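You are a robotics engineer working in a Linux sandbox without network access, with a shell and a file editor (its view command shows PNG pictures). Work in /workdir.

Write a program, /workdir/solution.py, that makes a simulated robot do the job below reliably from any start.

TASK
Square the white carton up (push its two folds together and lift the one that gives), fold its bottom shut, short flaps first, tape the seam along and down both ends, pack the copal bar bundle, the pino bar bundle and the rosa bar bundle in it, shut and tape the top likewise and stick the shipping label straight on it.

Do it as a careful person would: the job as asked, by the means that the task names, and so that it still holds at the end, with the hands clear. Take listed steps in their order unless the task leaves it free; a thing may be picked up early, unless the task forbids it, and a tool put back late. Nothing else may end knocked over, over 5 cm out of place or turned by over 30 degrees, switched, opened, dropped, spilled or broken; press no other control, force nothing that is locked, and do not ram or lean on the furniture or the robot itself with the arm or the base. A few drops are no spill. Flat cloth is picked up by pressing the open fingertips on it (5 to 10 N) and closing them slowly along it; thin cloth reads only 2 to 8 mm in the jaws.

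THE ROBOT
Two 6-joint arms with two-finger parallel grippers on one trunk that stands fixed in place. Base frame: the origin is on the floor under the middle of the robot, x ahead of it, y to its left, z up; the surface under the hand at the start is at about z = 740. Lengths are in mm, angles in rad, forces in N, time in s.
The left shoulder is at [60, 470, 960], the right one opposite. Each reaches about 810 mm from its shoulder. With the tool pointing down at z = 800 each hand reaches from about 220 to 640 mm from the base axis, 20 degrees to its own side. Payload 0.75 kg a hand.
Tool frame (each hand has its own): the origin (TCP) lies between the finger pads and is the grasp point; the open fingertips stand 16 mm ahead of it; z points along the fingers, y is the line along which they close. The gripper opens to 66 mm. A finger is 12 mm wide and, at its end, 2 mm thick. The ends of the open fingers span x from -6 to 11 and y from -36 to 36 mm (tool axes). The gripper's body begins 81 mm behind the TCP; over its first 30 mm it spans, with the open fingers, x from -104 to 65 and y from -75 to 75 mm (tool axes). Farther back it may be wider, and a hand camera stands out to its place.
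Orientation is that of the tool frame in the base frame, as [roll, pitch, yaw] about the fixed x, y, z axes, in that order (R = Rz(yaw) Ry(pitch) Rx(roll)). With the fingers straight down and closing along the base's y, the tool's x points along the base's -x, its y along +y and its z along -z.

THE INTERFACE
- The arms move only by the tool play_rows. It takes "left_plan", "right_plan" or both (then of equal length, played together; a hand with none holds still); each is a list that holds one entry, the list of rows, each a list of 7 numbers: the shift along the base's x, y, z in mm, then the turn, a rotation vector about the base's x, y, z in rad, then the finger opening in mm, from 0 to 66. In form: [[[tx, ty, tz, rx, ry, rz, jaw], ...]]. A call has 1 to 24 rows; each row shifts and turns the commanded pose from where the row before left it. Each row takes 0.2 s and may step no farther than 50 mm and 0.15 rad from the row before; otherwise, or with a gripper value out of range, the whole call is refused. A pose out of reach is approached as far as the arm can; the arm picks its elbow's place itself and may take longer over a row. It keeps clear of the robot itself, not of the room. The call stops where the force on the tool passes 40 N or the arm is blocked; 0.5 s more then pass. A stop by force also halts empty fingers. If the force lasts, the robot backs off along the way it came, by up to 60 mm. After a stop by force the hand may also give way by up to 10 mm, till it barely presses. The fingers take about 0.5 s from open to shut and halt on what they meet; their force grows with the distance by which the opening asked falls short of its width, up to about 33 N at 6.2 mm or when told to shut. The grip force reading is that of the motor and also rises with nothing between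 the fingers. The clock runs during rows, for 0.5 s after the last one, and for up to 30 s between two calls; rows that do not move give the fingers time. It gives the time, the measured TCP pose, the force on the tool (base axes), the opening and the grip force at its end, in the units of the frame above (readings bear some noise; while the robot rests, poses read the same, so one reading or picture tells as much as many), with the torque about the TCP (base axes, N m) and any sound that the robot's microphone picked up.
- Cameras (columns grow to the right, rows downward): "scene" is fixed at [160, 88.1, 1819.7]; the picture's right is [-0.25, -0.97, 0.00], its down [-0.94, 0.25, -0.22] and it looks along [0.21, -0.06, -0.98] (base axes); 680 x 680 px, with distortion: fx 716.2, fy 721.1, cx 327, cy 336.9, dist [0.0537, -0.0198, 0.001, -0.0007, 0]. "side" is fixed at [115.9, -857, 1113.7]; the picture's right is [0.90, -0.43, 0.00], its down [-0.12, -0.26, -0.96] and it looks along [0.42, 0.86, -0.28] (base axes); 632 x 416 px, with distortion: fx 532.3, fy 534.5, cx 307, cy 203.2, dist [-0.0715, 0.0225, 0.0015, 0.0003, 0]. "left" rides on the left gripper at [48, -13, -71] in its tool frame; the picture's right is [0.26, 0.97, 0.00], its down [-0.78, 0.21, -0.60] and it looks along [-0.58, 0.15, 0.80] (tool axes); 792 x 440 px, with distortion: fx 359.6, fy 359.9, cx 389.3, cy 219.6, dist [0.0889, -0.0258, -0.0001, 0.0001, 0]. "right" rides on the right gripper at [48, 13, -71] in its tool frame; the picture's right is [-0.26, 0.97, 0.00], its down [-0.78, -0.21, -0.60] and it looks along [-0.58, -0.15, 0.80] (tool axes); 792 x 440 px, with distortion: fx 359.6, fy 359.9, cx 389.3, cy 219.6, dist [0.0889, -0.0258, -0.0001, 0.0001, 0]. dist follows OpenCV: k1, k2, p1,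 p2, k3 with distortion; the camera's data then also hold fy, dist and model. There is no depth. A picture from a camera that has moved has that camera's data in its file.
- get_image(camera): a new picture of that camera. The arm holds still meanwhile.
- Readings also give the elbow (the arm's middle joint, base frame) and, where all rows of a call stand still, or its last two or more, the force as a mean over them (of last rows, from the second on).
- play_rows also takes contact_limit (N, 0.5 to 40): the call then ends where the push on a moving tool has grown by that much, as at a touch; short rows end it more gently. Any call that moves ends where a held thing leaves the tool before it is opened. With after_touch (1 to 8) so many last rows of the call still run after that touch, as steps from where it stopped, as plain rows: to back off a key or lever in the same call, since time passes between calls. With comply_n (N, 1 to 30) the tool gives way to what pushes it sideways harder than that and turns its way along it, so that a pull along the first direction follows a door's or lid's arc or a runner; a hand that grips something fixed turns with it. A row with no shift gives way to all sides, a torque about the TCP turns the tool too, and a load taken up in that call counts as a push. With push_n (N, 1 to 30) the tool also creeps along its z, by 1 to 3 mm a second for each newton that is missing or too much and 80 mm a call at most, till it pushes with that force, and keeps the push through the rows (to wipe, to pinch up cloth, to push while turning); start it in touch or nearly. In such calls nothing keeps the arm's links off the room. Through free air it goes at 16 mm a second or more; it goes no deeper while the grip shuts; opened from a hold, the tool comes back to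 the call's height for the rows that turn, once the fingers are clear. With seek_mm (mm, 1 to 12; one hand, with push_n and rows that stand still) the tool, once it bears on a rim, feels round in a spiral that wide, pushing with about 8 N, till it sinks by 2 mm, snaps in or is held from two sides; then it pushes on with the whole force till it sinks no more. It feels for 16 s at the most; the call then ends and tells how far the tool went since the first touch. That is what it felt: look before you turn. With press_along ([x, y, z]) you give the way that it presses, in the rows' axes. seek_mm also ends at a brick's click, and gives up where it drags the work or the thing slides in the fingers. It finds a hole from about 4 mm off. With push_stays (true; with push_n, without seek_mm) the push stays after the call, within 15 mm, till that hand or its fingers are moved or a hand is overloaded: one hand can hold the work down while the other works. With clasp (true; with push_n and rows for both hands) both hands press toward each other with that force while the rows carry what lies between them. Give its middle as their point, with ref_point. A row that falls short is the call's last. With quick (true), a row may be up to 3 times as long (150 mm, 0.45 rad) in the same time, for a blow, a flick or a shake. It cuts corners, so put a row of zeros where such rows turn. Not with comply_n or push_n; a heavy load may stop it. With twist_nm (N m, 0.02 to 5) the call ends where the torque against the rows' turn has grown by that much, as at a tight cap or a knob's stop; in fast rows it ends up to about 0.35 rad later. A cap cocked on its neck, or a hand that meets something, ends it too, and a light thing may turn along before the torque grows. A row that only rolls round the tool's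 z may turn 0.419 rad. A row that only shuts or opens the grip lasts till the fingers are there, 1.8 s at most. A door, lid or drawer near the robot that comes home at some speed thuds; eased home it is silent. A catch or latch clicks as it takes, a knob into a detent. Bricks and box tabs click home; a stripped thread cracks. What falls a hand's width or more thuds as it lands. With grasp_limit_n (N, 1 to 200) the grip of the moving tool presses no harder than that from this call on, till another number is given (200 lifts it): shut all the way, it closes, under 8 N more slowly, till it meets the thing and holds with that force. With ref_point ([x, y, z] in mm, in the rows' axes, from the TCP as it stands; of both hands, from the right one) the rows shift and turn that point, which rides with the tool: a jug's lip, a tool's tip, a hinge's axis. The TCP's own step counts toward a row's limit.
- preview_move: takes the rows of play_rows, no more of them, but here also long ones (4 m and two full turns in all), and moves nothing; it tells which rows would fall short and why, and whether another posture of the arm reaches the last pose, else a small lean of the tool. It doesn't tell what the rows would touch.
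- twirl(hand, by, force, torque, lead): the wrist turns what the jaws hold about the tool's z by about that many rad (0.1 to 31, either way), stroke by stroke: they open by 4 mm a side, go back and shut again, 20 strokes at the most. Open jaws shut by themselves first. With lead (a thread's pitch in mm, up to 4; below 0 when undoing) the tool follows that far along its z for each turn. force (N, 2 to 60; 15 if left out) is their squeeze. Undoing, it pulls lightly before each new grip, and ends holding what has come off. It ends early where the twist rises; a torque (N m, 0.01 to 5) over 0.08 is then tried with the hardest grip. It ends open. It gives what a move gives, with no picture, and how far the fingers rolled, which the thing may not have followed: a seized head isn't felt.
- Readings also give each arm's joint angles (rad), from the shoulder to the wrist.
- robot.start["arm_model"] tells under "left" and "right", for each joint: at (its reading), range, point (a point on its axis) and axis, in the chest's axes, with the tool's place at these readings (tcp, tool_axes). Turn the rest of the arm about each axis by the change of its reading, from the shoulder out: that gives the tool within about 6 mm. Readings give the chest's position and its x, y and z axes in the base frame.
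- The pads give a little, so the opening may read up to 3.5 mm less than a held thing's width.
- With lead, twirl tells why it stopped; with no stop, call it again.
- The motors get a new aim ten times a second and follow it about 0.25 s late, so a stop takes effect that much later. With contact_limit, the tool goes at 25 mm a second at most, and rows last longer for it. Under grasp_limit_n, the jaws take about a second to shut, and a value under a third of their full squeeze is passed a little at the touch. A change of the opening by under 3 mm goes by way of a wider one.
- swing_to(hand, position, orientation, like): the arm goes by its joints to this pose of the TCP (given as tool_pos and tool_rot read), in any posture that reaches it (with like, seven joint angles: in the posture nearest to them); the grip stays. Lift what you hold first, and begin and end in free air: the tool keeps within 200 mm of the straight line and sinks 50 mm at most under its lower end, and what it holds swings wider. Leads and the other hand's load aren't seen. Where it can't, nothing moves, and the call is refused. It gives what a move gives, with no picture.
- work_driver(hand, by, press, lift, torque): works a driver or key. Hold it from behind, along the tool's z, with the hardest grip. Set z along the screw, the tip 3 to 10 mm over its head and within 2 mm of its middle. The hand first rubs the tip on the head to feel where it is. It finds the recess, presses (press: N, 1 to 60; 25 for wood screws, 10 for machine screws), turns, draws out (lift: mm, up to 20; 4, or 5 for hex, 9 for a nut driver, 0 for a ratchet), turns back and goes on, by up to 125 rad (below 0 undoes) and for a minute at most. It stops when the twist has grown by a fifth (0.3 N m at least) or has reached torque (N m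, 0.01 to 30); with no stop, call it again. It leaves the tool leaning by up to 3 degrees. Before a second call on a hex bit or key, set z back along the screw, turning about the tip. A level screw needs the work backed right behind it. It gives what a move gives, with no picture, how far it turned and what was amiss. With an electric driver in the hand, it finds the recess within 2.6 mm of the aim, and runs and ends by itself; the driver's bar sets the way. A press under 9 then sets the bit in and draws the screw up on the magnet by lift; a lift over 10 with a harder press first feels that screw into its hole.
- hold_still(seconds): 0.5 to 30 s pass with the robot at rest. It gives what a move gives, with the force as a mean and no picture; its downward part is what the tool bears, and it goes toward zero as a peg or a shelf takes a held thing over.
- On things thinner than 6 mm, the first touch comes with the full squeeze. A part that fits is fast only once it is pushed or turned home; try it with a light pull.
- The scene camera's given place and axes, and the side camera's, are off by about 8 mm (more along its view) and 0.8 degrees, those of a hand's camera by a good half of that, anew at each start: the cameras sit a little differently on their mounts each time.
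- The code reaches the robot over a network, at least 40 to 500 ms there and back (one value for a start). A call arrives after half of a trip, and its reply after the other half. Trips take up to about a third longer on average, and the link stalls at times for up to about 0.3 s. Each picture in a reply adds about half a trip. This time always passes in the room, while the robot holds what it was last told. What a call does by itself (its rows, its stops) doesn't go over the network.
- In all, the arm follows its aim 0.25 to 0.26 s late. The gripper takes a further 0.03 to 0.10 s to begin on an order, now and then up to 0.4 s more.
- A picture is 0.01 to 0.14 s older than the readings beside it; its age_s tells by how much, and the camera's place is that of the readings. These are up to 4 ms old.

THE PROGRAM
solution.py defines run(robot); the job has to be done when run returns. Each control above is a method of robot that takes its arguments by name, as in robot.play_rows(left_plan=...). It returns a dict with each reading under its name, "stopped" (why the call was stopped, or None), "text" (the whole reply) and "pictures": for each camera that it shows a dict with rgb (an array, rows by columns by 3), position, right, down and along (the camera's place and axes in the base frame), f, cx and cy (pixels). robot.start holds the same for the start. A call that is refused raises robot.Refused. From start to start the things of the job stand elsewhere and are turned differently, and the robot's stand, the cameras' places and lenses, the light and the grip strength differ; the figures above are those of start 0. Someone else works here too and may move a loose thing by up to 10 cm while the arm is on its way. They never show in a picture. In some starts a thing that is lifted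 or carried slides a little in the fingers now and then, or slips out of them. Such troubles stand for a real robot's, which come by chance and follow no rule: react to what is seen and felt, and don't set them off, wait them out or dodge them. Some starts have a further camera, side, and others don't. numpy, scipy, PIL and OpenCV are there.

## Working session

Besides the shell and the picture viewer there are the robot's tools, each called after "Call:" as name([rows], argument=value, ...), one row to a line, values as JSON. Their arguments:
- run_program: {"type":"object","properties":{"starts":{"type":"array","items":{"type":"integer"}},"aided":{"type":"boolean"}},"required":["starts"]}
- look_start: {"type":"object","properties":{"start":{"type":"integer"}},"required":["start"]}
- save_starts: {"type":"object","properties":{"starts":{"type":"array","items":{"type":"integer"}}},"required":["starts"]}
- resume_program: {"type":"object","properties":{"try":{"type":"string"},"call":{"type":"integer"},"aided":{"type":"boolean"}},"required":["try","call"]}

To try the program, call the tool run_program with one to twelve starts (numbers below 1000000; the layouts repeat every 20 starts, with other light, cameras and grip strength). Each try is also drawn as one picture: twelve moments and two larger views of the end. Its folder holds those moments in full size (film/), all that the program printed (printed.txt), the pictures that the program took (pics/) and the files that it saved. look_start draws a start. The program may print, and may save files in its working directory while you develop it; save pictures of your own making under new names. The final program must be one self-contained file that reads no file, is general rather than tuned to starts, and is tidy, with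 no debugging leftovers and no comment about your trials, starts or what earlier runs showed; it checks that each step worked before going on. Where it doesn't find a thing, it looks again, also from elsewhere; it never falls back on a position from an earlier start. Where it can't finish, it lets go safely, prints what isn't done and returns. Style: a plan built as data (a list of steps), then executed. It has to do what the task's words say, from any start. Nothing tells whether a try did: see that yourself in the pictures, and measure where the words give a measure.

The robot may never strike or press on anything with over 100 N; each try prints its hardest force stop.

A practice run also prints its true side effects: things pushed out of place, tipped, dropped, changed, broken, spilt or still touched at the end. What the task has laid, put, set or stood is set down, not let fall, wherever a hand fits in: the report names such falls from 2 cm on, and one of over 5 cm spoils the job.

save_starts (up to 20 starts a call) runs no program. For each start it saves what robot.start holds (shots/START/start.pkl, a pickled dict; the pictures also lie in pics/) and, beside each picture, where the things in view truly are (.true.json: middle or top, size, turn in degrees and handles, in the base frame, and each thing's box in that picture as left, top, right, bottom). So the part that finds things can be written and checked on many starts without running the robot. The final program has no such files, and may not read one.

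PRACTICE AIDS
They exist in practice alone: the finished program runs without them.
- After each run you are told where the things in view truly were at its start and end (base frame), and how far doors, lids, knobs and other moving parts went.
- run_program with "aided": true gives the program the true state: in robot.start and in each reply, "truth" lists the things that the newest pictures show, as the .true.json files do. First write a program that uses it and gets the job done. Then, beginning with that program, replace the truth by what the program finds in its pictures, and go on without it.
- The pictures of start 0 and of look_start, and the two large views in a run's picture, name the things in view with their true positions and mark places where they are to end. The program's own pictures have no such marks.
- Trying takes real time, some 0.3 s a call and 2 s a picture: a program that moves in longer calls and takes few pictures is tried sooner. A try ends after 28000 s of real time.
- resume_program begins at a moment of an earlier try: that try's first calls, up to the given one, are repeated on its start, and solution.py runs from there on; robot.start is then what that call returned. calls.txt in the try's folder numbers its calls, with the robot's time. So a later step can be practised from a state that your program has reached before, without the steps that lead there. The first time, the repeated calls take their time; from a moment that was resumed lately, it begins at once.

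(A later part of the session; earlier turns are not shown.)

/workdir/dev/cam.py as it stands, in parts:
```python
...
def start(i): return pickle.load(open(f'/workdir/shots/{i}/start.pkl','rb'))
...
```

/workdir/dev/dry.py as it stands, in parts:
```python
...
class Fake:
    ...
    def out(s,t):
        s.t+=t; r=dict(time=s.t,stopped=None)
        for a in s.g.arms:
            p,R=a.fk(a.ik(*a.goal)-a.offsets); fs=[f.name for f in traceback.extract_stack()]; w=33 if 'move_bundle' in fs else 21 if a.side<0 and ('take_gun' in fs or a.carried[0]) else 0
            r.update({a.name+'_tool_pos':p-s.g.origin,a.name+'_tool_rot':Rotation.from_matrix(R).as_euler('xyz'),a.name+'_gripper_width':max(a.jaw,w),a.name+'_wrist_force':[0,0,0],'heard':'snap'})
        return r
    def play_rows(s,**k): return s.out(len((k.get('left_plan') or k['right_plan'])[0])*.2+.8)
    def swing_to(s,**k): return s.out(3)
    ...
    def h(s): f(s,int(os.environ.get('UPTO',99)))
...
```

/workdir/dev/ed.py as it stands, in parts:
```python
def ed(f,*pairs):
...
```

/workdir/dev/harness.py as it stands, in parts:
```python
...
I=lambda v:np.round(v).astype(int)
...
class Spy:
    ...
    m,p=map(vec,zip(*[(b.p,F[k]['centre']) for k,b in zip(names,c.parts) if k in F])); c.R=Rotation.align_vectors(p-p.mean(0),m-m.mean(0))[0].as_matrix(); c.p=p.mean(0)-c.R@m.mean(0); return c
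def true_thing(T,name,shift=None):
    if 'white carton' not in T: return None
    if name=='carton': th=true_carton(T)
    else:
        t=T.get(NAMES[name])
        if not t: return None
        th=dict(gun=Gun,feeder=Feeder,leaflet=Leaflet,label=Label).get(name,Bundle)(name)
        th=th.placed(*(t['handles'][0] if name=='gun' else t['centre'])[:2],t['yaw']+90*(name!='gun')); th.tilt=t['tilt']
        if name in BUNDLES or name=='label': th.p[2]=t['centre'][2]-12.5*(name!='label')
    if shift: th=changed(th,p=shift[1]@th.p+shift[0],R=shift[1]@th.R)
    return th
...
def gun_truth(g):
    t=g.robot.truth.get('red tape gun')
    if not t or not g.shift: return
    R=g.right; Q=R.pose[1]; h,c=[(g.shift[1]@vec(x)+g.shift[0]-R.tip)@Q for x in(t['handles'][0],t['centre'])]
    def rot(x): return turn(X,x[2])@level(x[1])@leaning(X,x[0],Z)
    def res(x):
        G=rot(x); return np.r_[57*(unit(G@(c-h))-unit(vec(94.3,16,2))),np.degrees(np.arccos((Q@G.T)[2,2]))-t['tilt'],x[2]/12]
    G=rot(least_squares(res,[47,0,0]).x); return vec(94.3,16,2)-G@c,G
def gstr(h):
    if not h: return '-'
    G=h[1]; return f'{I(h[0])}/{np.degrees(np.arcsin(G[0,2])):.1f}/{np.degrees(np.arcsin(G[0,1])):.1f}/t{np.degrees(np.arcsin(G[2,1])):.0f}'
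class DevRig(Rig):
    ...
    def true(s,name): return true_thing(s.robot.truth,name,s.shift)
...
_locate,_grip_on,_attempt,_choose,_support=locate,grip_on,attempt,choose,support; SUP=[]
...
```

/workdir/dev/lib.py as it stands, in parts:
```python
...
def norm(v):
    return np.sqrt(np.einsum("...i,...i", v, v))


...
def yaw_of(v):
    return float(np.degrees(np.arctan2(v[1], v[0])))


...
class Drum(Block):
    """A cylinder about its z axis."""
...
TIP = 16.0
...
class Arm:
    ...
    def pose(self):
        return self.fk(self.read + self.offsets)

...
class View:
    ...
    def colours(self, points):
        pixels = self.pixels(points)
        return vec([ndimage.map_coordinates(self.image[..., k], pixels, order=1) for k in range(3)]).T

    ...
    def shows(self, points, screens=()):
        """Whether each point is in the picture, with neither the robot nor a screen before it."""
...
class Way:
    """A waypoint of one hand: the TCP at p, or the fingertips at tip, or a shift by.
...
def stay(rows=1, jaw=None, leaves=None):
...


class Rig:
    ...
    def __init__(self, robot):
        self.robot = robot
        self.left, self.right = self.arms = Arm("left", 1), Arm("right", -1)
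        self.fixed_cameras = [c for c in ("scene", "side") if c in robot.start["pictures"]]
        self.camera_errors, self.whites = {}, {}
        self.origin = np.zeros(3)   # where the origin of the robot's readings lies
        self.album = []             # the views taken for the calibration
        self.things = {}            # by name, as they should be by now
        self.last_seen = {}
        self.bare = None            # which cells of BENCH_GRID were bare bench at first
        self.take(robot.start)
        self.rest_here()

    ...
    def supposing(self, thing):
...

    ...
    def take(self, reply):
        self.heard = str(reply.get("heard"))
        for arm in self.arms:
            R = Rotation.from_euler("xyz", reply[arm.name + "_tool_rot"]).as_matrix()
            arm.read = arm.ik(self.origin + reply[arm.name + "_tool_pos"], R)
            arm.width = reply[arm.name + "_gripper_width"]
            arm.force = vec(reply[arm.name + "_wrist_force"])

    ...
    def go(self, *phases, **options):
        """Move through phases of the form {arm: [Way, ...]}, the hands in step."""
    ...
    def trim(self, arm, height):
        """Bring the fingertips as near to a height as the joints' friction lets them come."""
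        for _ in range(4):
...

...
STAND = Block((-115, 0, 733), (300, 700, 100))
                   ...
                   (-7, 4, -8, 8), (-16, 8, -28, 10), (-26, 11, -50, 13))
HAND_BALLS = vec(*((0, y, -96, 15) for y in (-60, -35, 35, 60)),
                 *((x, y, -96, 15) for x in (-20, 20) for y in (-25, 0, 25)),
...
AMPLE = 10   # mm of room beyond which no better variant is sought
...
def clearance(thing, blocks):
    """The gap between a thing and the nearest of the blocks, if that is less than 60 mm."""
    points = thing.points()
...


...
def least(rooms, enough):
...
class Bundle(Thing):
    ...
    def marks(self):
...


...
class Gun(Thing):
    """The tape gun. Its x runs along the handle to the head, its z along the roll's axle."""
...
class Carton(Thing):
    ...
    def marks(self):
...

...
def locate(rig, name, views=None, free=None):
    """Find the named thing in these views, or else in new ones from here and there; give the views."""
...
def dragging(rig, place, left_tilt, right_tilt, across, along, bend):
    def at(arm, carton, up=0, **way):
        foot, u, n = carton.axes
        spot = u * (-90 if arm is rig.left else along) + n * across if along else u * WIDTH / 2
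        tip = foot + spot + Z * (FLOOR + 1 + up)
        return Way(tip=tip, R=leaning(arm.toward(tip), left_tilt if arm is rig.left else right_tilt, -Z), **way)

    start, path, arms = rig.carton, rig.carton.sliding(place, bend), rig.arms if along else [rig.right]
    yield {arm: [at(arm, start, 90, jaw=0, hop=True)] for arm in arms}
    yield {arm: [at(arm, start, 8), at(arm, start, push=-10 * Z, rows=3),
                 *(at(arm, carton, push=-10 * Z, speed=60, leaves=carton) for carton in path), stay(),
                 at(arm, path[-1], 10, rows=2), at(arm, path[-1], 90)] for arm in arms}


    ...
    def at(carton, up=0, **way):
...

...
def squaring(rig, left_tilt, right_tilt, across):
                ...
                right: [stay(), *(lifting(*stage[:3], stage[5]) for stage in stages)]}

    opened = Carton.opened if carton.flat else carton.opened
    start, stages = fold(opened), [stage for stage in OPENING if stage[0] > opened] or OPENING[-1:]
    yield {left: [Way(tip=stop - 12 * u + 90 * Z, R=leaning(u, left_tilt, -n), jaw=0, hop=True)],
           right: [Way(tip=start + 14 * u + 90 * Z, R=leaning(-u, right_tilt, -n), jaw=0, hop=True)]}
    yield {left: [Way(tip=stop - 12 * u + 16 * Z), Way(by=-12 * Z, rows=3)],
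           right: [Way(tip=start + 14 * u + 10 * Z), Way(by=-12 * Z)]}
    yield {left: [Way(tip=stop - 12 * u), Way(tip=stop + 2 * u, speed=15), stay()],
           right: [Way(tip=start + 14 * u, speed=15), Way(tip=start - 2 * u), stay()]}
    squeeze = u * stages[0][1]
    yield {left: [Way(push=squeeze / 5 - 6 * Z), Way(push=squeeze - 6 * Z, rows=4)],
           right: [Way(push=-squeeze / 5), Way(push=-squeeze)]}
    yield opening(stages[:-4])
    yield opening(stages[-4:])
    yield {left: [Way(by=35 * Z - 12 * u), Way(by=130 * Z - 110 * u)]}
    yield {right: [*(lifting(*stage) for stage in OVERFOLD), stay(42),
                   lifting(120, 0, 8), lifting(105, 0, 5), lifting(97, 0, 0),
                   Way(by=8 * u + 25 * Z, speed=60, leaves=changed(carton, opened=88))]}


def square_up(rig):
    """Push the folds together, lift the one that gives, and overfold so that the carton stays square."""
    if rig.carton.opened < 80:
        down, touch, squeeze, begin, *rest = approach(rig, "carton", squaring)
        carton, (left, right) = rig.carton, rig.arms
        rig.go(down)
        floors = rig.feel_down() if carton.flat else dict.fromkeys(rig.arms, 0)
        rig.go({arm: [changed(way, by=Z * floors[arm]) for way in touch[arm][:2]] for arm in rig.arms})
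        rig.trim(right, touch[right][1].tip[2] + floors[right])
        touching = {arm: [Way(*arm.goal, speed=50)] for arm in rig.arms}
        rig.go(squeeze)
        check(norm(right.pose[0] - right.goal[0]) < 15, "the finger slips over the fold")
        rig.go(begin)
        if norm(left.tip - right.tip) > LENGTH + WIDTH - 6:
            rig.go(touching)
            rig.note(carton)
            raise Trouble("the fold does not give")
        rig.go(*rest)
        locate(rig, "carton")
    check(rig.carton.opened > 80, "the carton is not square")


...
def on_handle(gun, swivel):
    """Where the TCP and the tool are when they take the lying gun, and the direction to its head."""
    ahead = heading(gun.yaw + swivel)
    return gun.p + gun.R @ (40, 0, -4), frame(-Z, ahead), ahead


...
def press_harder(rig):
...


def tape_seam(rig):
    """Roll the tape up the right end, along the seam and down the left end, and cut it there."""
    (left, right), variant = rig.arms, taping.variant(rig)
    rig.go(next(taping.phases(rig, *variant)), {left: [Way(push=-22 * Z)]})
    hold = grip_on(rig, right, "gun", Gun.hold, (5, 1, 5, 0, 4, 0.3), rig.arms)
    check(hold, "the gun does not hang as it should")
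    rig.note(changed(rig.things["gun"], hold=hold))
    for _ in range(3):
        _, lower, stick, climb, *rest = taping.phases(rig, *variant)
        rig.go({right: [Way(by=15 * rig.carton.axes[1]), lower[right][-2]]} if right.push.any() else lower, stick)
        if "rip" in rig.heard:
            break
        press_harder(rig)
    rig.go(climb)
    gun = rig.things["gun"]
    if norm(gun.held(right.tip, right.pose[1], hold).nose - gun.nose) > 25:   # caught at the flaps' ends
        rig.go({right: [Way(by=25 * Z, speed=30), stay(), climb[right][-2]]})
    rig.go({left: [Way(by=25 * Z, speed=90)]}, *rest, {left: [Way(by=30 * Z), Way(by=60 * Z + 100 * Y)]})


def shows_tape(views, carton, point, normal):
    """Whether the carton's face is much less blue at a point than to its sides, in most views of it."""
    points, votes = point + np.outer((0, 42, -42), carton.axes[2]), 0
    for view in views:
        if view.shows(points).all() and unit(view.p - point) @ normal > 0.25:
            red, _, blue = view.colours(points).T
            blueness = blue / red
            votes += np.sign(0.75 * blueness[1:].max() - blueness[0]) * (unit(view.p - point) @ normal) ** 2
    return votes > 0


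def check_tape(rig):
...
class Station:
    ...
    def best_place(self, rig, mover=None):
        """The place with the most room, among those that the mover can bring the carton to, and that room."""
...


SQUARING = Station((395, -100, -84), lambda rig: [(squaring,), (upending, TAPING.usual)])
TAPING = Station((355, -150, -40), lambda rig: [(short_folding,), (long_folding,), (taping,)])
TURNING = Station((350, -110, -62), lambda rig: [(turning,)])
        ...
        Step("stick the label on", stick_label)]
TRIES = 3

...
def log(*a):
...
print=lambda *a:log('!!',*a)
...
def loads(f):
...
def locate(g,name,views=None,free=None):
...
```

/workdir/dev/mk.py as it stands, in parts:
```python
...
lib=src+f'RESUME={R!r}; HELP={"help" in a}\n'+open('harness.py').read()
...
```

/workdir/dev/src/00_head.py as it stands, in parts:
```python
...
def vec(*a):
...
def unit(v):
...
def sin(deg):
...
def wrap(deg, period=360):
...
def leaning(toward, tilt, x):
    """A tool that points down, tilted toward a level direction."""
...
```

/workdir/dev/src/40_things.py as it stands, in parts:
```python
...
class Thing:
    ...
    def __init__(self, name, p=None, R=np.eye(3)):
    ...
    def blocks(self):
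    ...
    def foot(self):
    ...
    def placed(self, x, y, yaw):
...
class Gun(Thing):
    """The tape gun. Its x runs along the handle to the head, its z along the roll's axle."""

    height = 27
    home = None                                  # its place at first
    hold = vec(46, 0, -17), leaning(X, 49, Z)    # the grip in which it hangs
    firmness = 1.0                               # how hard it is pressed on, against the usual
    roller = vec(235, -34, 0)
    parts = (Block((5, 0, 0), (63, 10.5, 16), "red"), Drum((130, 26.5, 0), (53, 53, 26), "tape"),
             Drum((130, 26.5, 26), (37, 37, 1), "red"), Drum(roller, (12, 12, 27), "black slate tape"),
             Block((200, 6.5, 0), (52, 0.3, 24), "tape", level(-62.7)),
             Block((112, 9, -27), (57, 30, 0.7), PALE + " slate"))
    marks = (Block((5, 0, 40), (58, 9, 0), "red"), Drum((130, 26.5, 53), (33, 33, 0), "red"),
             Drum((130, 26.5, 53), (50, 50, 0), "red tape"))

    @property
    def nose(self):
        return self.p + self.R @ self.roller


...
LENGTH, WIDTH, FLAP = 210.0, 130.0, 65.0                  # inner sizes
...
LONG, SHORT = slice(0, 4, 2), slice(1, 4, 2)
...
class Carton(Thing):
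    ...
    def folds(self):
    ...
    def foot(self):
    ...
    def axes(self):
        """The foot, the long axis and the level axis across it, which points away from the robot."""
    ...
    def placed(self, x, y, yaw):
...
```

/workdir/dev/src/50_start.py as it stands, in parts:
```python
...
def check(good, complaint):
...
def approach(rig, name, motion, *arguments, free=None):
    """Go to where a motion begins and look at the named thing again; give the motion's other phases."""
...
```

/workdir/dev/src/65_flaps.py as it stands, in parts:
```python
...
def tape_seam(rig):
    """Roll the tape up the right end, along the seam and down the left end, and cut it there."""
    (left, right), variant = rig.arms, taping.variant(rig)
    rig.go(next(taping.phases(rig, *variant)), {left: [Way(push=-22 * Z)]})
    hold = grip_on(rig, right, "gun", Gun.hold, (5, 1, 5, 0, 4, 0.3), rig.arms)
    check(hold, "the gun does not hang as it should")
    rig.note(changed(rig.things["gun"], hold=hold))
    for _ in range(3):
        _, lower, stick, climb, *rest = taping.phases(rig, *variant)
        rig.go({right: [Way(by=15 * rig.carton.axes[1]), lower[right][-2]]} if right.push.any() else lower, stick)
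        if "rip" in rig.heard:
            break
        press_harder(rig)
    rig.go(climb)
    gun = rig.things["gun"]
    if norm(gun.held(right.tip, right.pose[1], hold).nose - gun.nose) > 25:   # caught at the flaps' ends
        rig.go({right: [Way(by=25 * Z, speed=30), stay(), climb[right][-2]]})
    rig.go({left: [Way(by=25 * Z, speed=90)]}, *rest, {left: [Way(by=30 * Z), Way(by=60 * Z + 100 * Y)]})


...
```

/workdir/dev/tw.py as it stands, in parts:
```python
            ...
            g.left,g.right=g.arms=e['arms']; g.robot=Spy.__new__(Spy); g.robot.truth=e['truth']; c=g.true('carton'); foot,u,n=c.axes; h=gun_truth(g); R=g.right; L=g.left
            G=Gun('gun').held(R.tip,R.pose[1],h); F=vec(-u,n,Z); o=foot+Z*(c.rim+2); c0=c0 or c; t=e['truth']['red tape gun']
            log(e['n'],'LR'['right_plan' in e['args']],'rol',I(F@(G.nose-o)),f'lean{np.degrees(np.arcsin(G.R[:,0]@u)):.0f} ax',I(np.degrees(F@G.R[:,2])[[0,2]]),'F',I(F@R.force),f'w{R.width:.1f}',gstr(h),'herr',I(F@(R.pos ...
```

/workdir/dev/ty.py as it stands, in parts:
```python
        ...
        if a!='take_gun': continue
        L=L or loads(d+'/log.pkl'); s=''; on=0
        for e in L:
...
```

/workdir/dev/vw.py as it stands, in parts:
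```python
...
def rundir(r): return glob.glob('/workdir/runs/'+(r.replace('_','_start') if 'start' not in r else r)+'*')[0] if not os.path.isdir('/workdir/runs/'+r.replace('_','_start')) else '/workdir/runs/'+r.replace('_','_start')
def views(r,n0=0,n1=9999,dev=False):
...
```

```bash
cd /workdir/dev && export OMP_NUM_THREADS=1
python3 - <<'E'
from vw import *
print([e for e in loads(rundir('068_53')+'/log.pkl') if e['n']>150][0]['truth']['red tape gun'])
from ed import ed
ed('65','''    points, votes = point...    return votes > 0
''','''    points, votes = point + np.outer((0, 42, -42), carton.axes[2]), 0
    for view in views:
        facing = unit(view.p - point) @ normal
        if view.shows(points).all() and facing > 0.25:
            red, _, blue = view.colours(points).T
            blueness = blue / red
            votes += facing * (0.72 - blueness[0] / blueness[1:].max())
    return votes > 0
''','(40, 0, -4)','(40, 0, -1)','''    rig.go(down)
    rig.go(shut''','''    rig.go(down)
    rig.trim(arm, arm.goal[0][2] - TIP)
    rig.go(shut''','''def tape_seam(rig):''','''def unrolls(rig, *phases):
    """Go through the phases; tell whether tape is heard to come off the roll."""
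    rig.heard = ""
    rig.go(*phases)
    return "rip" in rig.heard


def tape_seam(rig):''','''        rig.go({right: [Way(by=15 *...    rig.go(climb)
''','''        again = {right: [Way(by=15 * rig.carton.axes[1]), lower[right][-2]]}
        if unrolls(rig, again if right.push.any() else lower, stick):
            break
        press_harder(rig)
    check(unrolls(rig, climb), "the tape does not stick")
''')
ed('30','self.heard = str(reply','self.heard += str(reply','        self.last_seen = {}\n','        self.last_seen = {}\n        self.heard = ""\n','str(reply.get("heard"))','str(reply.get("heard", ""))')
ed('40','vec(46, 0, -17), leaning(X, 49, Z)','vec(44, 0, -16), leaning(X, 51, Z)','Drum((130, 26.5, 26), (37, 37, 1), "red")','Drum((130, 26.5, 28), (37, 37, 2), "red")')
ed('35','''for y in (-60, -35, 35, 60)),''','''for y in (-60, -35, 35, 60)), (0, 70, -88, 10), (0, -70, -88, 10),''')
ed('60','''    yield {left: [Way(by=35 * Z - 12 * u), Way(by=130 * Z - 110 * u)]}''','''    yield {left: [Way(by=10 * Z + 2 * u, push=4 * u, speed=25), stay(2),   # first out of the fold, which may pinch it
                  Way(by=25 * Z - 14 * u), Way(by=130 * Z - 110 * u)]}''',
'''    yield {left: [Way(tip=stop - 12 * u), Way''','''    yield {arm: [Way(by=-5 * Z)] for arm in rig.arms}   # as far as they may feel for the bench
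    yield {left: [Way(tip=stop - 12 * u), Way''','down, touch, squeeze','down, _, touch, squeeze',
'at(arm, start, 90, jaw=0, hop=True)','at(arm, start, 85 + WIDTH * sin(start.opened), jaw=0, hop=True)')
ed('70','''    def __init__(self, usual, motions):...        return least(rooms(), enough)
''','''    def __init__(self, usual, motions, drifts=()):
        self.usual, self.motions = vec(usual), motions
        self.drifts = drifts   # degrees by which the carton may turn during the work

    def margin(self, rig, mover, place, enough):
        def rooms():
            yield there.carton.foot[0] - rig.bench_front - 40
            yield clearance(there.carton, rig.blocks("carton") + [STAND]) - 5
            for motion, *arguments in self.motions(there):
                yield motion.room(there, *arguments, enough=enough)
            for drift in self.drifts:
                turned = rig.supposing(rig.carton.placed(*place + drift * Z))
                spare = motion.room(turned, *arguments, enough=min(enough, 20 * enough) - AMPLE) + AMPLE
                yield max(spare, spare / 20)
            if mover:
                yield mover.room(rig, place, enough=enough - 5) + 5

        there = rig.supposing(rig.carton.placed(*place))
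        return least(rooms(), enough)
''','(long_folding,), (taping,)])','(long_folding,), (taping,)], (-5, 3))',
'''    for attempt in range(3):...        locate(rig, "carton")
''','''    miss = np.zeros(3)
    for attempt in range(3):
        carton = rig.carton
        room = station.margin(rig, None, carton.place, -4)
        square = not carton.stands or abs(carton.opened - 90) < (5, 6, 7)[attempt]
        if square and room > (4, 1, -3)[attempt] or carton.opened > 60 and not carton.stands:
            return
        mover = dragging if not carton.stands else carrying if np.abs(carton.folds[SHORT]).max() < 35 else clasping
        place, more = station.best_place(rig, mover)
        if square and room > max(more - 3, -3):
            return
        check(more > -3, "there is no room for the carton")
        check(attempt < 2, "the carton does not stay where it is put")
        if attempt and mover.room(rig, place + miss) > 0:
            place = place + miss
        rig.go(*approach(rig, "carton", mover, place))
        locate(rig, "carton")
        miss = np.clip(wrap(place - rig.carton.place, 180), -5, 5)
''','TRIES = 3','TRIES = 4')
E
grep -n "def wrap" -A4 src/00_head.py; sed -n '/^class Carton/,$p' src/40_things.py; cat src/50_start.py
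```

```text
!! {'name': 'red tape gun','centre': [524.0,-565.0,769.0],'size': [307.0,125.0,58.0],'yaw': 12.0,'tilt': 0,'foot_top_z': [740.0,798.0],'handles': [[437.0,-602.0,769.0]],'n': 122}
58:def wrap(deg, period=360):
59-    return (deg + period / 2) % period - period / 2
60-
61-
62-def spin(rotvec):
class Carton(Thing):
    """Its x runs along it, y from bottom to top, z from the front wall to the back wall."""

    yaws = range(-150, -9, 3)
    height = WIDTH / 2 + CARD   # its origin is the middle that it has when square
    opened = 2.0                # angle between the front wall and the end walls
    flaps = np.zeros((2, 4))    # folded inward, by end and wall

    @property
    def parts(self):
        return carton_parts(self.opened, tuple(self.flaps.flat))

    def firm_blocks(self):
        return self.folded(LONG, -150).blocks()

    @property
    def marks(self):
        if self.opened < 45:
            return Block((WIDTH / 2, 0, 10), (165, 108, 0), "card"),
        return Block((0, 0, 45), (END, SIDE if self.stands else 110, 0), PALE + " tape"),

    @property
    def spread(self):
        if self.stands:
            return 10, 10, 1.5, 1, 1, 4, 2, *[1.5 if self.folds.min() > 80 else 8] * 4
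        return 10, 10, 1, 0, 0, 4, 1 + self.opened / 20

    @property
    def hinges(self):
        """What may be bent otherwise than expected: the upper flaps, or else the walls (None)."""
        return (0, 2, 1, 3) if self.stands else (None,)

    def bent(self, hinge):
        if hinge is None:
            return [self, *(changed(self, opened=angle) for angle in range(2, 105, 3))]
        return [self, *(self.folded(hinge, angle) for angle in range(-60, 91, 6))]

    @property
    def flat(self):
        return self.opened < 7

    @property
    def stands(self):
        return abs(self.R[2, 1]) > 0.7

    @property
    def upper(self):
        return TOP if self.R[2, 1] > 0 else BOTTOM

    @property
    def folds(self):
        return self.flaps[self.upper]

    @property
    def rim(self):
        """Height of the upper long creases over the bench."""
        return 2 * LONG_CREASE + (CARD / 2 if self.upper == TOP else FLAP)

    @property
    def yaw(self):
        """Heading of the long axis, toward the robot's right."""
        return wrap(super().yaw + 70, 180) - 70

    @property
    def foot(self):
        middle = self.p + self.stands * self.R[:, 0] * WIDTH / 2 * cos(self.opened)
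        return vec(*middle[:2], TABLE)

    @property
    def axes(self):
        """The foot, the long axis and the level axis across it, which points away from the robot."""
        return self.foot, heading(self.yaw), heading(self.yaw + 90)

    def wall(self, outward):
        """The number of the wall that faces that way."""
        return int(np.argmax(vec(-Z, X, Z, -X) @ (outward @ self.R)))

    def fold(self, outward):
        """How far the upper flap of that wall is folded in."""
        return self.folds[self.wall(outward)]

    def on_flap(self, outward, angle, radius):
        """A point on the upper flap of that wall, were it folded so far, and the normal of its outer face."""
        wall = self.blocks()[self.wall(outward)]
        hinge = vec(*wall.p[:2], TABLE + self.rim - LONG_CREASE + wall.half[1])
        outward = heading(yaw_of(-wall.R[:, 2]))
        return hinge + radius * (Z * cos(angle) - outward * sin(angle)), outward * cos(angle) + Z * sin(angle)

    def placed(self, x, y, yaw):
        R = level(yaw - self.yaw)
        return changed(self, p=vec(x, y, TABLE) + R @ (self.p - self.foot), R=R @ self.R)

    def rolled(self, x, y, swivel, roll, lift=0):
        """Rolled about its long axis and turned about the upright, with its lowest edge lift over the bench."""
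        carton = changed(self, p=vec(x, y, 0), R=level(swivel) @ turn(self.axes[1], roll) @ self.R)
        return carton.shifted(Z * (TABLE + lift - carton.points(1000)[:, 2].min()))

    def folded(self, which, angle):
        flaps = self.flaps.copy()
        flaps[self.upper, which] = angle
        return changed(self, flaps=flaps)

    def nudged(self, x, axes):
        carton = self.folded(slice(4), self.folds + x[7:11])
        return changed(Thing.nudged(carton, x, axes), opened=self.opened + x[6])


# ---------------------------------------------------------------- steps: getting ready

BUNDLES = "copal", "pino", "rosa"
BENCH_MIDDLE = vec(560, -110, 780)
LOOKOUTS = ((460, 160, 1080, 30), (260, 320, 1000, -10), (260, 140, 1100, -170),
            (340, 240, 1020, -100), (450, 300, 950, -120), (280, 480, 960, -40))


def check(good, complaint):
    if not good:
        raise Trouble(complaint)


def approach(rig, name, motion, *arguments, free=None):
    """Go to where a motion begins and look at the named thing again; give the motion's other phases."""
    for _ in range(4):
        before, variant = rig.things[name], motion.variant(rig, *arguments)
        first = next(motion.phases(rig, *arguments, *variant))
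        rig.go(first)
        locate(rig, name, rig.glance(*first), free)
        if norm(rig.things[name].points(1000) - before.points(1000)).max() < 18:
            first, *rest = motion.phases(rig, *arguments, *variant)
            rig.go({arm: [changed(route[-1], hop=False)] for arm, route in first.items()})
            return rest
    raise Trouble(f"the {name} does not stay in its place")


def calibrate(rig):
    """Look at the bench from several postures and find the errors of joints and cameras."""
    rig.album = []
    for arm in rig.arms:
        rig.swing(arm, vec(380, 200 * arm.side - 40, 1060), DOWN)
    for x, y, z, roll in LOOKOUTS:
        places = {arm: vec(x, y * arm.side - 40, z) for arm in rig.arms}
        rig.travel({arm: Way(p, gaze(arm, p, BENCH_MIDDLE, roll), 66) for arm, p in places.items()})
        rig.call("hold_still", seconds=0.5)
        rig.album += [rig.look(arm.name) for arm in rig.arms]
    rig.park(*rig.arms)
    rig.album += rig.glance()
    goals = [arm.ik(*arm.goal) - arm.offsets for arm in rig.arms]
    rig.camera_errors, miss = fit_errors(rig.album, rig.arms)
    for arm, q in zip(rig.arms, goals):
        arm.goal = arm.fk(q + arm.offsets)
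    check(miss < 0.002, "the pictures do not agree")


def align(rig, view):
    """Correct a fixed camera's error by the outlines of the things."""
    scenery = changed(Thing("scenery", view.p), parts=[block.moved(-view.p, np.eye(3)) for block in rig.blocks()])
    seen = fit(scenery, [view], [], (8, 8, 8, 0.8, 0.8, 0.8))
    rig.camera_errors[view.name] -= np.r_[seen.p - view.p, rotvec(seen.R)]


def survey(rig):
    """Find the things on the bench, and the bench's height and extent."""
    views = rig.album + [rig.look(arm.name) for arm in rig.arms]
    rig.whites = {name: white_of([v for v in views if v.name == name]) for name in rig.camera_errors}
    views = [view.develop(rig.whites[view.name]) for view in views if view.name != "side"]
    rig.things, heights = {}, []
    for thing in Gun("gun"), Feeder("feeder"), Carton("carton"), Leaflet("leaflet"), *map(Bundle, BUNDLES):
        others, doubted = rig.blocks(), 0 if thing.name in BUNDLES else 3   # the bundles have one outline
        found = recognise(sightings(thing, views, others), views, others, doubted)
        for y in -150, 150, -400:
            if not found:
                views += overview(rig, vec(480, y, TABLE))
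                found = recognise(sightings(thing, views, others), views, others, doubted)
        check(found or thing.name == "leaflet", f"the {thing.name} is not to be seen")
        if found:
            heights.append(fit(rig.note(found), views, others, (3, 3, 6), reaches=(8, 4)).p[2] - thing.p[2])
    shift = -Z * np.median(heights)
    rig.shift_origin(shift)
    for view in views:
        view.p = view.p + shift
    for name, thing in rig.things.items():
        thing = changed(thing, p=thing.foot + Z * thing.height)
        rig.note(fit(thing, views, rig.blocks(name), (3, 3, 0, 0, 0, 1), reaches=(6, 4)))
    if "side" in rig.fixed_cameras:   # it has too few features in common with the other cameras
        align(rig, rig.look("side"))
    rig.things["gun"].home = rig.things["gun"].place
    rig.bare = evidence(views, BENCH_GRID, "bench", rig.blocks()) > 0
```

```bash
cd /workdir/dev && export OMP_NUM_THREADS=1 && sed -i 's/unit(vec(94.3,16,2))/unit(vec(94.3,16,0))/' harness.py && sed -i 's/np.clip(wrap(place - rig.carton.place, 180), -5, 5)/np.clip(place - rig.carton.place, -5, 5)/' src/70_plan.py && ./mk.py && cat > tg.py <<'E'
# tg.py RUN..: redo gun hold vision with several spreads
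from vw import *
import re
S=[(5,1,5,0,4,.3),(5,1,5,3,4,.5),(4,1,3,2,3,.5)]
for d in sorted(sum((glob.glob(f'/workdir/runs/{r}*') for r in sys.argv[1:]),[])):
    txt=open(d+'/out.txt').read(); r=os.path.basename(d); g=loads(d+'/marks.pkl')[-1]['rig']; L=None
    for m in re.finditer(r'grip gun #(\d+)',txt):
        n=int(m[1]); V=list(views(r,n-3,n,True)); L=L or loads(d+'/log.pkl'); e=[e for e in L if e['n']<n][-1]
        g.left,g.right=g.arms=e['arms']; g.robot=Spy.__new__(Spy); g.robot.truth=V[0].truth; t=gun_truth(g); g.things=V[0].things; g.glance=lambda *a:V; s=''
        for sp in S:
            SUP.clear(); h=lib._grip_on(g,g.right,'gun',(vec(46,0,-20),leaning(X,48,Z)),sp,g.arms)
            s+=f' | {gstr(h)} s{SUP} e'+(str(I((Gun.roller-h[0])@h[1]@t[1].T-(Gun.roller-t[0]))) if h else '')
        log(r[-2:],n,gstr(t),s)
E
python3 tg.py 068 & python3 dry.py 20 21 22 23 26 28 30 32 39| cut -c1-420; wait
```

```text
23 06:35
48 220 [43 0 -21]/46.9/-1.6/t-1 | [41 -2 -24]/47.4/-0.2/t0 s[5] e[1 -3 1] | [41 -1 -25]/47.7/-0.3/t-2 s[5] e[1 -3 2] | [41 -1 -23]/47.2/-0.4/t-1 s[5] e[1 -3 2]
48 286 [45 0 -22]/46.6/-0.8/t-0 | [43 -2 -25]/47.1/-0.2/t0 s[6] e[2 -1 1] | [42 0 -24]/46.8/-0.4/t-2 s[5] e[2 -1 2] | [42 0 -22]/46.1/-0.4/t-1 s[5] e[2 -1 2]
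48 517 [43 0 -23]/45.6/-1.2/t-2 | [39 -2 -21]/44.1/-0.4/t0 s[5] e[3 -2 3] | [40 0 -24]/45.1/-0.6/t-3 s[5] e[2 -1 4] | [39 0 -23]/44.4/-0.6/t-2 s[5] e[3 -1 4]
48 583 [43 0 -23]/45.6/-1.6/t-3 | [40 -2 -25]/46.2/-0.4/t0 s[5] e[2 -3 -2] | [40 2 -26]/45.9/-0.7/t-7 s[5] e[3 -3 4] | [39 0 -22]/44.2/-0.7/t-4 s[5] e[3 -3 4]
49 238 [47 -3 -19]/48.0/-0.8/t-0 | [45 -2 -19]/46.6/-0.3/t0 s[6] e[1 -3 4] | [45 -1 -22]/47.7/-0.4/t-1 s[5] e[1 -3 4] | [45 -1 -20]/46.9/-0.4/t-1 s[5] e[1 -3 4]
49 463 [47 -3 -24]/45.6/-0.3/t-2 | [44 -2 -22]/43.5/-0.4/t0 s[5] e[2 -1 4] | [45 -1 -23]/43.9/-0.7/t-3 s[5] e[2 -1 5] | [44 -1 -23]/43.9/-0.7/t-2 s[5] e[2 -1 5]
51 210 [47 0 -22]/46.6/-0.7/t-6 | [46 -2 -24]/45.9/-0.3/t0 s[5] e[1 -2 1] | [46 0 -24]/46.0/-0.5/t-4 s[6] e[1 -2 3] | [46 0 -24]/45.9/-0.5/t-3 s[6] e[1 -2 3]
51 445 [47 1 -26]/43.6/-3.8/t-9 | - s[3] e | [46 0 -28]/43.7/-2.0/t-8 s[4] e[0 -5 1] | [45 -1 -27]/43.9/-1.3/t-4 s[4] e[0 -8 -3]
51 511 [47 -2 -21]/46.7/-0.7/t0 | [46 -1 -23]/46.3/-0.2/t0 s[5] e[1 -2 3] | [46 0 -23]/46.3/-0.4/t-1 s[5] e[1 -2 4] | [46 -1 -23]/46.2/-0.4/t-1 s[5] e[1 -2 3]
53 223 [48 0 -20]/44.4/-0.3/t-9 | [47 0 -26]/43.7/-0.2/t0 s[3] e[0 -5 2] | [48 2 -24]/44.8/-0.7/t-6 s[5] e[0 -2 1] | [47 -1 -25]/43.9/-0.6/t-1 s[4] e[1 -2 2]
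53 315 [47 -1 -25]/41.4/-0.6/t-7 | [46 -1 -31]/41.0/-0.2/t0 s[3] e[0 -5 3] | [46 3 -29]/41.9/-0.6/t-7 s[4] e[1 -3 2] | [46 2 -29]/41.9/-0.5/t-4 s[4] e[1 -3 1]
54 246 [46 1 -17]/49.0/-0.9/t-0 | [43 -1 -17]/48.3/-0.2/t-0 s[6] e[2 -1 3] | [43 -1 -17]/48.3/-0.3/t-0 s[6] e[2 -1 3] | [43 0 -18]/48.4/-0.3/t-0 s[6] e[2 -1 3]
54 488 [44 1 -16]/49.5/-0.8/t-2 | [43 0 -18]/49.3/-0.0/t-0 s[6] e[1 -2 1] | [43 0 -18]/49.3/-0.1/t-0 s[6] e[1 -2 1] | [43 0 -18]/49.3/-0.1/t-0 s[6] e[1 -2 1]
56 218 [43 2 -19]/49.1/-0.5/t-2 | [40 -1 -19]/48.9/-0.1/t-0 s[5] e[3 1 0] | [40 -1 -19]/48.8/-0.2/t0 s[5] e[3 1 0] | [40 -1 -19]/48.8/-0.2/t0 s[5] e[3 1 0]
58 208 [43 -1 -20]/51.5/-1.0/t-0 | [42 -2 -24]/51.7/-0.3/t-0 s[6] e[1 -1 3] | [42 -1 -24]/51.8/-0.4/t-2 s[6] e[1 -1 4] | [40 -2 -18]/49.9/-0.4/t-1 s[6] e[2 -1 4]
58 462 [43 -1 -20]/51.9/-0.2/t-2 | [42 -2 -24]/52.9/-0.3/t-0 s[6] e[1 1 0] | [41 -2 -20]/51.6/-0.5/t1 s[6] e[2 1 0] | [40 -2 -19]/50.9/-0.4/t-0 s[5] e[2 1 2]
60 221 [45 -1 -19]/49.0/-1.3/t-0 | [43 0 -22]/49.1/-0.2/t-0 s[4] e[1 -4 2] | [43 0 -22]/49.1/-0.3/t-0 s[4] e[1 -4 3] | [43 0 -21]/48.9/-0.4/t-0 s[4] e[1 -4 3]
60 452 [49 0 -24]/46.7/-1.0/t-5 | [48 0 -26]/47.0/-0.1/t0 s[4] e[1 -4 -2] | [47 1 -26]/46.8/-0.4/t-2 s[4] e[1 -3 0] | [47 0 -25]/46.7/-0.4/t-2 s[4] e[1 -3 0]multiprocessing.pool.RemoteTraceback: 
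"""
Traceback (most recent call last):
  File "/workdir/dev/dry.py", line 32, in h
    def h(s): f(s,int(os.environ.get('UPTO',99)))
              ~^^^^^^^^^^^^^^^^^^^^^^^^^^^^^^^^^^
  File "/workdir/dev/dry.py", line 27, in f
    try: st.action(g,*st.arguments)
         ~~~~~~~~~^^^^^^^^^^^^^^^^^
  File "/workdir/dev/lib.py", line 1465, in make_room
    locate(rig, name, rig.glance())
                      ~~~~~~~~~~^^
  File "/workdir/dev/lib.py", line 548, in glance
    self.call("hold_still", seconds=0.5)
    ~~~~~~~~~^^^^^^^^^^^^^^^^^^^^^^^^^^^
  File "/workdir/dev/lib.py", line 2215, in call
    try: Rig.call(s,control,**a)
         ~~~~~~~~^^^^^^^^^^^^^^^
  File "/workdir/dev/lib.py", line 536, in call
    self.take(reply)
    ~~~~~~~~~^^^^^^^
  File "/workdir/dev/lib.py", line 518, in take
    self.heard += str(reply.get("heard", ""))
    ^^^^^^^^^^
AttributeError: 'DevRig' object has no attribute 'heard'
"""

The above exception was the direct cause of the following exception:

Traceback (most recent call last):
  File "/workdir/dev/dry.py", line 33, in <module>
    Pool(2).map(h,[int(a) for a in sys.argv[1:]] or range(20,40),1)
    ~~~~~~~~~~~^^^^^^^^^^^^^^^^^^^^^^^^^^^^^^^^^^^^^^^^^^^^^^^^^^^^
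AttributeError: 'DevRig' object has no attribute 'heard'
```

```bash
cd /workdir/dev && export OMP_NUM_THREADS=1 && sed -i 's/^    shift=None$/    shift=None; heard=""/' harness.py && sed -i 's/(5, 1, 5, 0, 4, 0.3)/(5, 1, 5, 3, 4, 0.6)/' src/65_flaps.py && ./mk.py && sed -n '1,/^class Gun/p' src/40_things.py && cat > lb.py <<'E'
# lb.py RUN..: label truth through the label step
from vw import *
import re
for d in sorted(sum((glob.glob(f'/workdir/runs/{r}*') for r in sys.argv[1:]),[])):
    txt=open(d+'/out.txt').read(); m=re.search(r'stick_label #(\d+)',txt)
    if not m: continue
    g=loads(d+'/marks.pkl')[-1]['rig']; s=''; last=None
    for e in loads(d+'/log.pkl'):
        if e['n']>int(m[1]) and e['control']=='play_rows':
            g.left,g.right=g.arms=e['arms']; g.robot=Spy.__new__(Spy); g.robot.truth=e['truth']; t=g.true('label'); L=g.left; c=g.true('carton')
            if last is not None and (norm(t.p-last.p)>1.5 or t.yaw!=last.yaw or t.tilt!=last.tilt): s+=f" | {e['n']} {I((t.p-L.tip)@L.pose[1])} h{wrap(t.yaw-yaw_of(L.pose[1][:,2])):.0f} c{wrap(t.yaw-c.yaw):.0f} t{t.tilt} w{L.width}"
            last=t
    log(d[-11:-8]+d[-3:].replace('t','_'),s)
E
python3 lb.py 064 067 068 & python3 dry.py 20 21 22 23 26 28 30 32 39| cut -c1-420; wait
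```

```text
23 06:35
# ---------------------------------------------------------------- the things

PALE = "card wrap pino rosa"


@functools.lru_cache(64)
def grid_of(parts, step):
    return np.concatenate([part.points(step) for part in parts])


class Thing:
    """Something made of parts. Marks are level patches of colour by which it is first spotted."""

    parts = marks = hinges = ()
    yaws = range(-180, 180, 5)
    spread = 10, 10, 1.5, 0, 0, 4   # how far it may be shifted and turned from where it is expected
    height = 0                      # of its origin, as it lies on the bench at first

    def __init__(self, name, p=None, R=np.eye(3)):
        self.name, self.p, self.R = name, Z * (TABLE + self.height) if p is None else p, R

    def blocks(self):
        return [part.moved(self.p, self.R) for part in self.parts]

    def firm_blocks(self):
        return self.blocks()

    def points(self, step=20):
        return self.p + grid_of(self.parts, step) @ self.R.T

    @property
    def yaw(self):
        return yaw_of(self.R[:, 0])

    @property
    def foot(self):
        return vec(*self.p[:2], TABLE)

    @property
    def place(self):
        return vec(*self.foot[:2], self.yaw)

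    def placed(self, x, y, yaw):
        return changed(self, p=vec(x, y, TABLE + self.height), R=level(yaw))

    def shifted(self, shift):
        return changed(self, p=self.p + shift)

    def sliding(self, place, bend=1):
        """Its states on a way to a place; with a bend over 1 it goes along x first, under 1 along y."""
        return [self.placed(*(self.place + (place - self.place) * t ** vec(1 / bend, bend, 1))) for t in fractions(8)]

    def nudged(self, x, axes):
        return changed(self, p=self.p + axes @ x[:3], R=spin(axes @ np.radians(x[3:6])) @ self.R)

    def grip(self, tip, R):
        """A place of the fingertips and a turn of the tool, in the thing's own axes."""
        return (tip - self.p) @ self.R, self.R.T @ R

    def gripped(self, grip, off=NO_PUSH, **way):
        """The way at which a hand has that grip on it, or is off it by a shift."""
        return Way(tip=self.p + self.R @ grip[0] + off, R=self.R @ grip[1], **way)

    def brought(self, grip, **way):
        """The way at which a hand with that grip has brought it here."""
        return self.gripped(grip, leaves=self, **way)

    def held(self, tip, tool, grip):
        """The thing, where it is in that grip with the fingertips there and the tool turned so."""
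        R = tool @ grip[1].T
        return changed(self, p=tip - R @ grip[0], R=R)


class Bundle(Thing):
    yaws = range(-90, 90, 4)
    parts = Block((0, 0, 12.5), (86.5, 17, 12), PALE + " copal"),

    @property
    def marks(self):
        return Block((0, 0, 20), (83, 13, 0), PALE + " copal"), Block((0, 0, 20), (20, 13, 0), self.name)


class Label(Thing):
    """Its x points from the edge that overhangs the feeder to the far edge."""

    parts = Block((0, 0, 0), (45, 30, 0.1), "card"),


class Feeder(Thing):
    outlet = vec(-38, 0, 75)
    parts = Block((4.5, 0, 37), (54, 59, 37), "slate black"), Label.parts[0].moved(outlet, np.eye(3))
    marks = (Block((30, 0, 75), (24, 55, 0), "slate"), Block((-20, 46, 75), (25, 10, 0), "slate"),
             Block((-20, -46, 75), (25, 10, 0), "slate"), Block(outlet, (41, 26, 0), "card"))

    @property
    def label(self):
        return Label("label", self.p + self.R @ self.outlet, self.R)


class Leaflet(Thing):
    yaws = range(-40, 41, 3)
    parts = Block((-21, 0, 132.5), (1, 210, 151), "card", turn(Y, 30)),
    marks = (Block((-80, 0, 0), (15, 205, 0), PALE),
             Block((-80, 228, 0), (16, 12, 0), "bench"), Block((-80, -228, 0), (16, 12, 0), "bench"))


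class Gun(Thing):
064_41 | 505 [5 -2 31] h-0 c39 t36 w0.0 | 506 [5 -3 31] h1 c40 t35 w0.0 | 507 [6 -4 31] h-0 c10 t39 w0.0 | 508 [6 -4 32] h1 c1 t39 w0.0 | 509 [7 17 27] h-0 c-0 t3 w0.0 | 510 [7 16 27] h-0 c-0 t0 w0.0 | 511 [-53 -14 211] h1 c1 t0 w8.1 | 513 [-55 -13 212] h-0 c0 t0 w8.1
067_52 | 469 [-19 4 21] h42 c49 t29 w0.1 | 470 [-20 3 21] h43 c49 t29 w0.1 | 471 [-25 1 22] h133 c127 t121 w0.1 | 472 [-23 2 25] h32 c-12 t49 w0.1 | 473 [-22 4 24] h42 c-3 t31 w0.1 | 474 [-22 4 24] h43 c-2 t28 w0.1 | 475 [-20 5 21] h43 c-2 t57 w0.1 | 476 [-55 50 197] h50 c4 t0 w8.4
067_55 | 472 [-2 -3 29] h-0 c16 t38 w0.0 | 473 [-2 -4 28] h-1 c15 t39 w0.0 | 474 [-1 -4 31] h-1 c7 t33 w0.0 | 475 [0 -3 31] h-0 c-1 t40 w0.0 | 476 [-1 18 27] h0 c-1 t3 w0.0 | 477 [-1 18 27] h0 c-1 t0 w0.0 | 478 [-74 -19 199] h-0 c-0 t0 w8.0
067_57 | 525 [-4 -2 31] h0 c23 t36 w0.2 | 526 [-5 -4 31] h-0 c23 t38 w0.2 | 527 [-4 -6 33] h-0 c11 t34 w0.2 | 528 [-4 -7 35] h-0 c-1 t40 w0.2 | 529 [-2 14 30] h-0 c-1 t0 w0.2 | 531 [-75 -23 201] h-0 c-1 t0 w8.5
068_49 | 499 [-3 3 29] h-0 c50 t31 w0.2 | 500 [-3 1 29] h0 c50 t29 w0.2 | 501 [-5 2 29] h-0 c-0 t32 w0.2 | 503 [-4 -13 27] h0 c1 t1 w0.2 | 504 [-4 -15 25] h0 c1 t0 w0.2 | 505 [62 44 197] h0 c0 t0 w8.5 | 507 [65 42 199] h-1 c0 t0 w8.5
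068_54 | 523 [1 -2 29] h2 c45 t36 w0.0 | 524 [1 -2 29] h1 c44 t35 w0.0 | 525 [0 -4 28] h1 c1 t39 w0.0 | 527 [0 15 25] h1 c1 t2 w0.0 | 528 [0 15 24] h1 c1 t0 w0.0 | 529 [-66 -20 202] h1 c1 t0 w8.2
068_58 | 497 [-1 -3 31] h-0 c49 t30 w0.2 | 498 [-1 -3 31] h-0 c49 t29 w0.2 | 499 [1 -3 31] h0 c-0 t32 w0.2 | 501 [-1 13 29] h-0 c-0 t7 w0.2 | 502 [0 13 29] h0 c-0 t8 w0.2 | 503 [-61 -41 207] h-0 c-0 t4 w8.3 | 504 [-63 -40 208] h-0 c-0 t0 w8.3
068_60 | 487 [2 -2 28] h0 c43 t36 w0.0 | 488 [2 -1 28] h1 c43 t36 w0.0 | 489 [2 -3 26] h1 c0 t39 w0.0 | 491 [2 16 23] h1 c0 t1 w0.0 | 492 [1 17 23] h1 c0 t0 w0.0 | 493 [-74 -27 194] h1 c0 t0 w8.1 | 495 [-76 -26 195] h-0 c-1 t0 w8.1
*20 sim248 cpu8 4:lay [480 245 0] m10 0s | 5:work [359 -64 -78] m8 5s | 7:work [355 -150 -40] m13 0s | 8:work [355 -150 -40] m13 0s | 12 TROUBLE the tape does not stick
*21 sim225 cpu11 4:lay [480 260 25] m13 0s | 7:work [337 -150 -40] m13 4s | 8:work [337 -150 -40] m13 4s | 12 TROUBLE the tape does not stick
*23 sim272 cpu12 3:lay [500 275 0] m12 0s | 4:lay [480 350 0] m14 0s | 5:work [395 -136 -84] m10 1s | 7:work [337 -150 -40] m13 4s | 8:work [337 -150 -40] m13 4s | 12 TROUBLE the tape does not stick
*26 sim255 cpu5 4:lay [300 305 0] m22 0s | 5:work [395 -64 -78] m11 2s | 7:work [355 -150 -40] m13 1s | 8:work [355 -150 -40] m13 1s | 12 TROUBLE the tape does not stick
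*28 sim268 cpu3 3:lay [500 185 25] m13 0s | 4:lay [300 215 -90] m12 1s | 5:work [395 -100 -84] m13 0s | 7:work [355 -150 -40] m13 0s | 8:work [355 -150 -40] m13 0s | 12 TROUBLE the tape does not stick
*22 sim252 cpu31 4:lay [300 335 0] m6 26s | 5:work [395 -160 -90] m11 3s | 7:work [355 -150 -40] m13 0s | 8:work [355 -150 -40] m13 0s | 12 TROUBLE the tape does not stick
*32 sim289 cpu16 2:lay [380 200 -25] m42 0s | 3:lay [580 140 0] m12 1s | 4:lay [440 245 -25] m13 2s | 5:work [377 -190 -78] m13 12s | 7:work [355 -150 -40] m13 0s | 8:work [355 -150 -40] m13 0s | 12 TROUBLE the tape does not stick
*39 sim280 cpu12 3:lay [420 215 -90] m12 0s | 4:lay [300 365 0] m11 1s | 5:work [395 -136 -84] m11 1s | 7:work [337 -150 -40] m13 3s | 8:work [337 -150 -40] m13 4s | 12 TROUBLE the tape does not stick
*30 sim250 cpu68 4:lay [320 365 0] m22 0s | 5:work [377 -118 -84] m7 4s | 7:work [319 -168 -46] m6 31s | 8:work [319 -168 -46] m6 32s | 12 TROUBLE the tape does not stick
```

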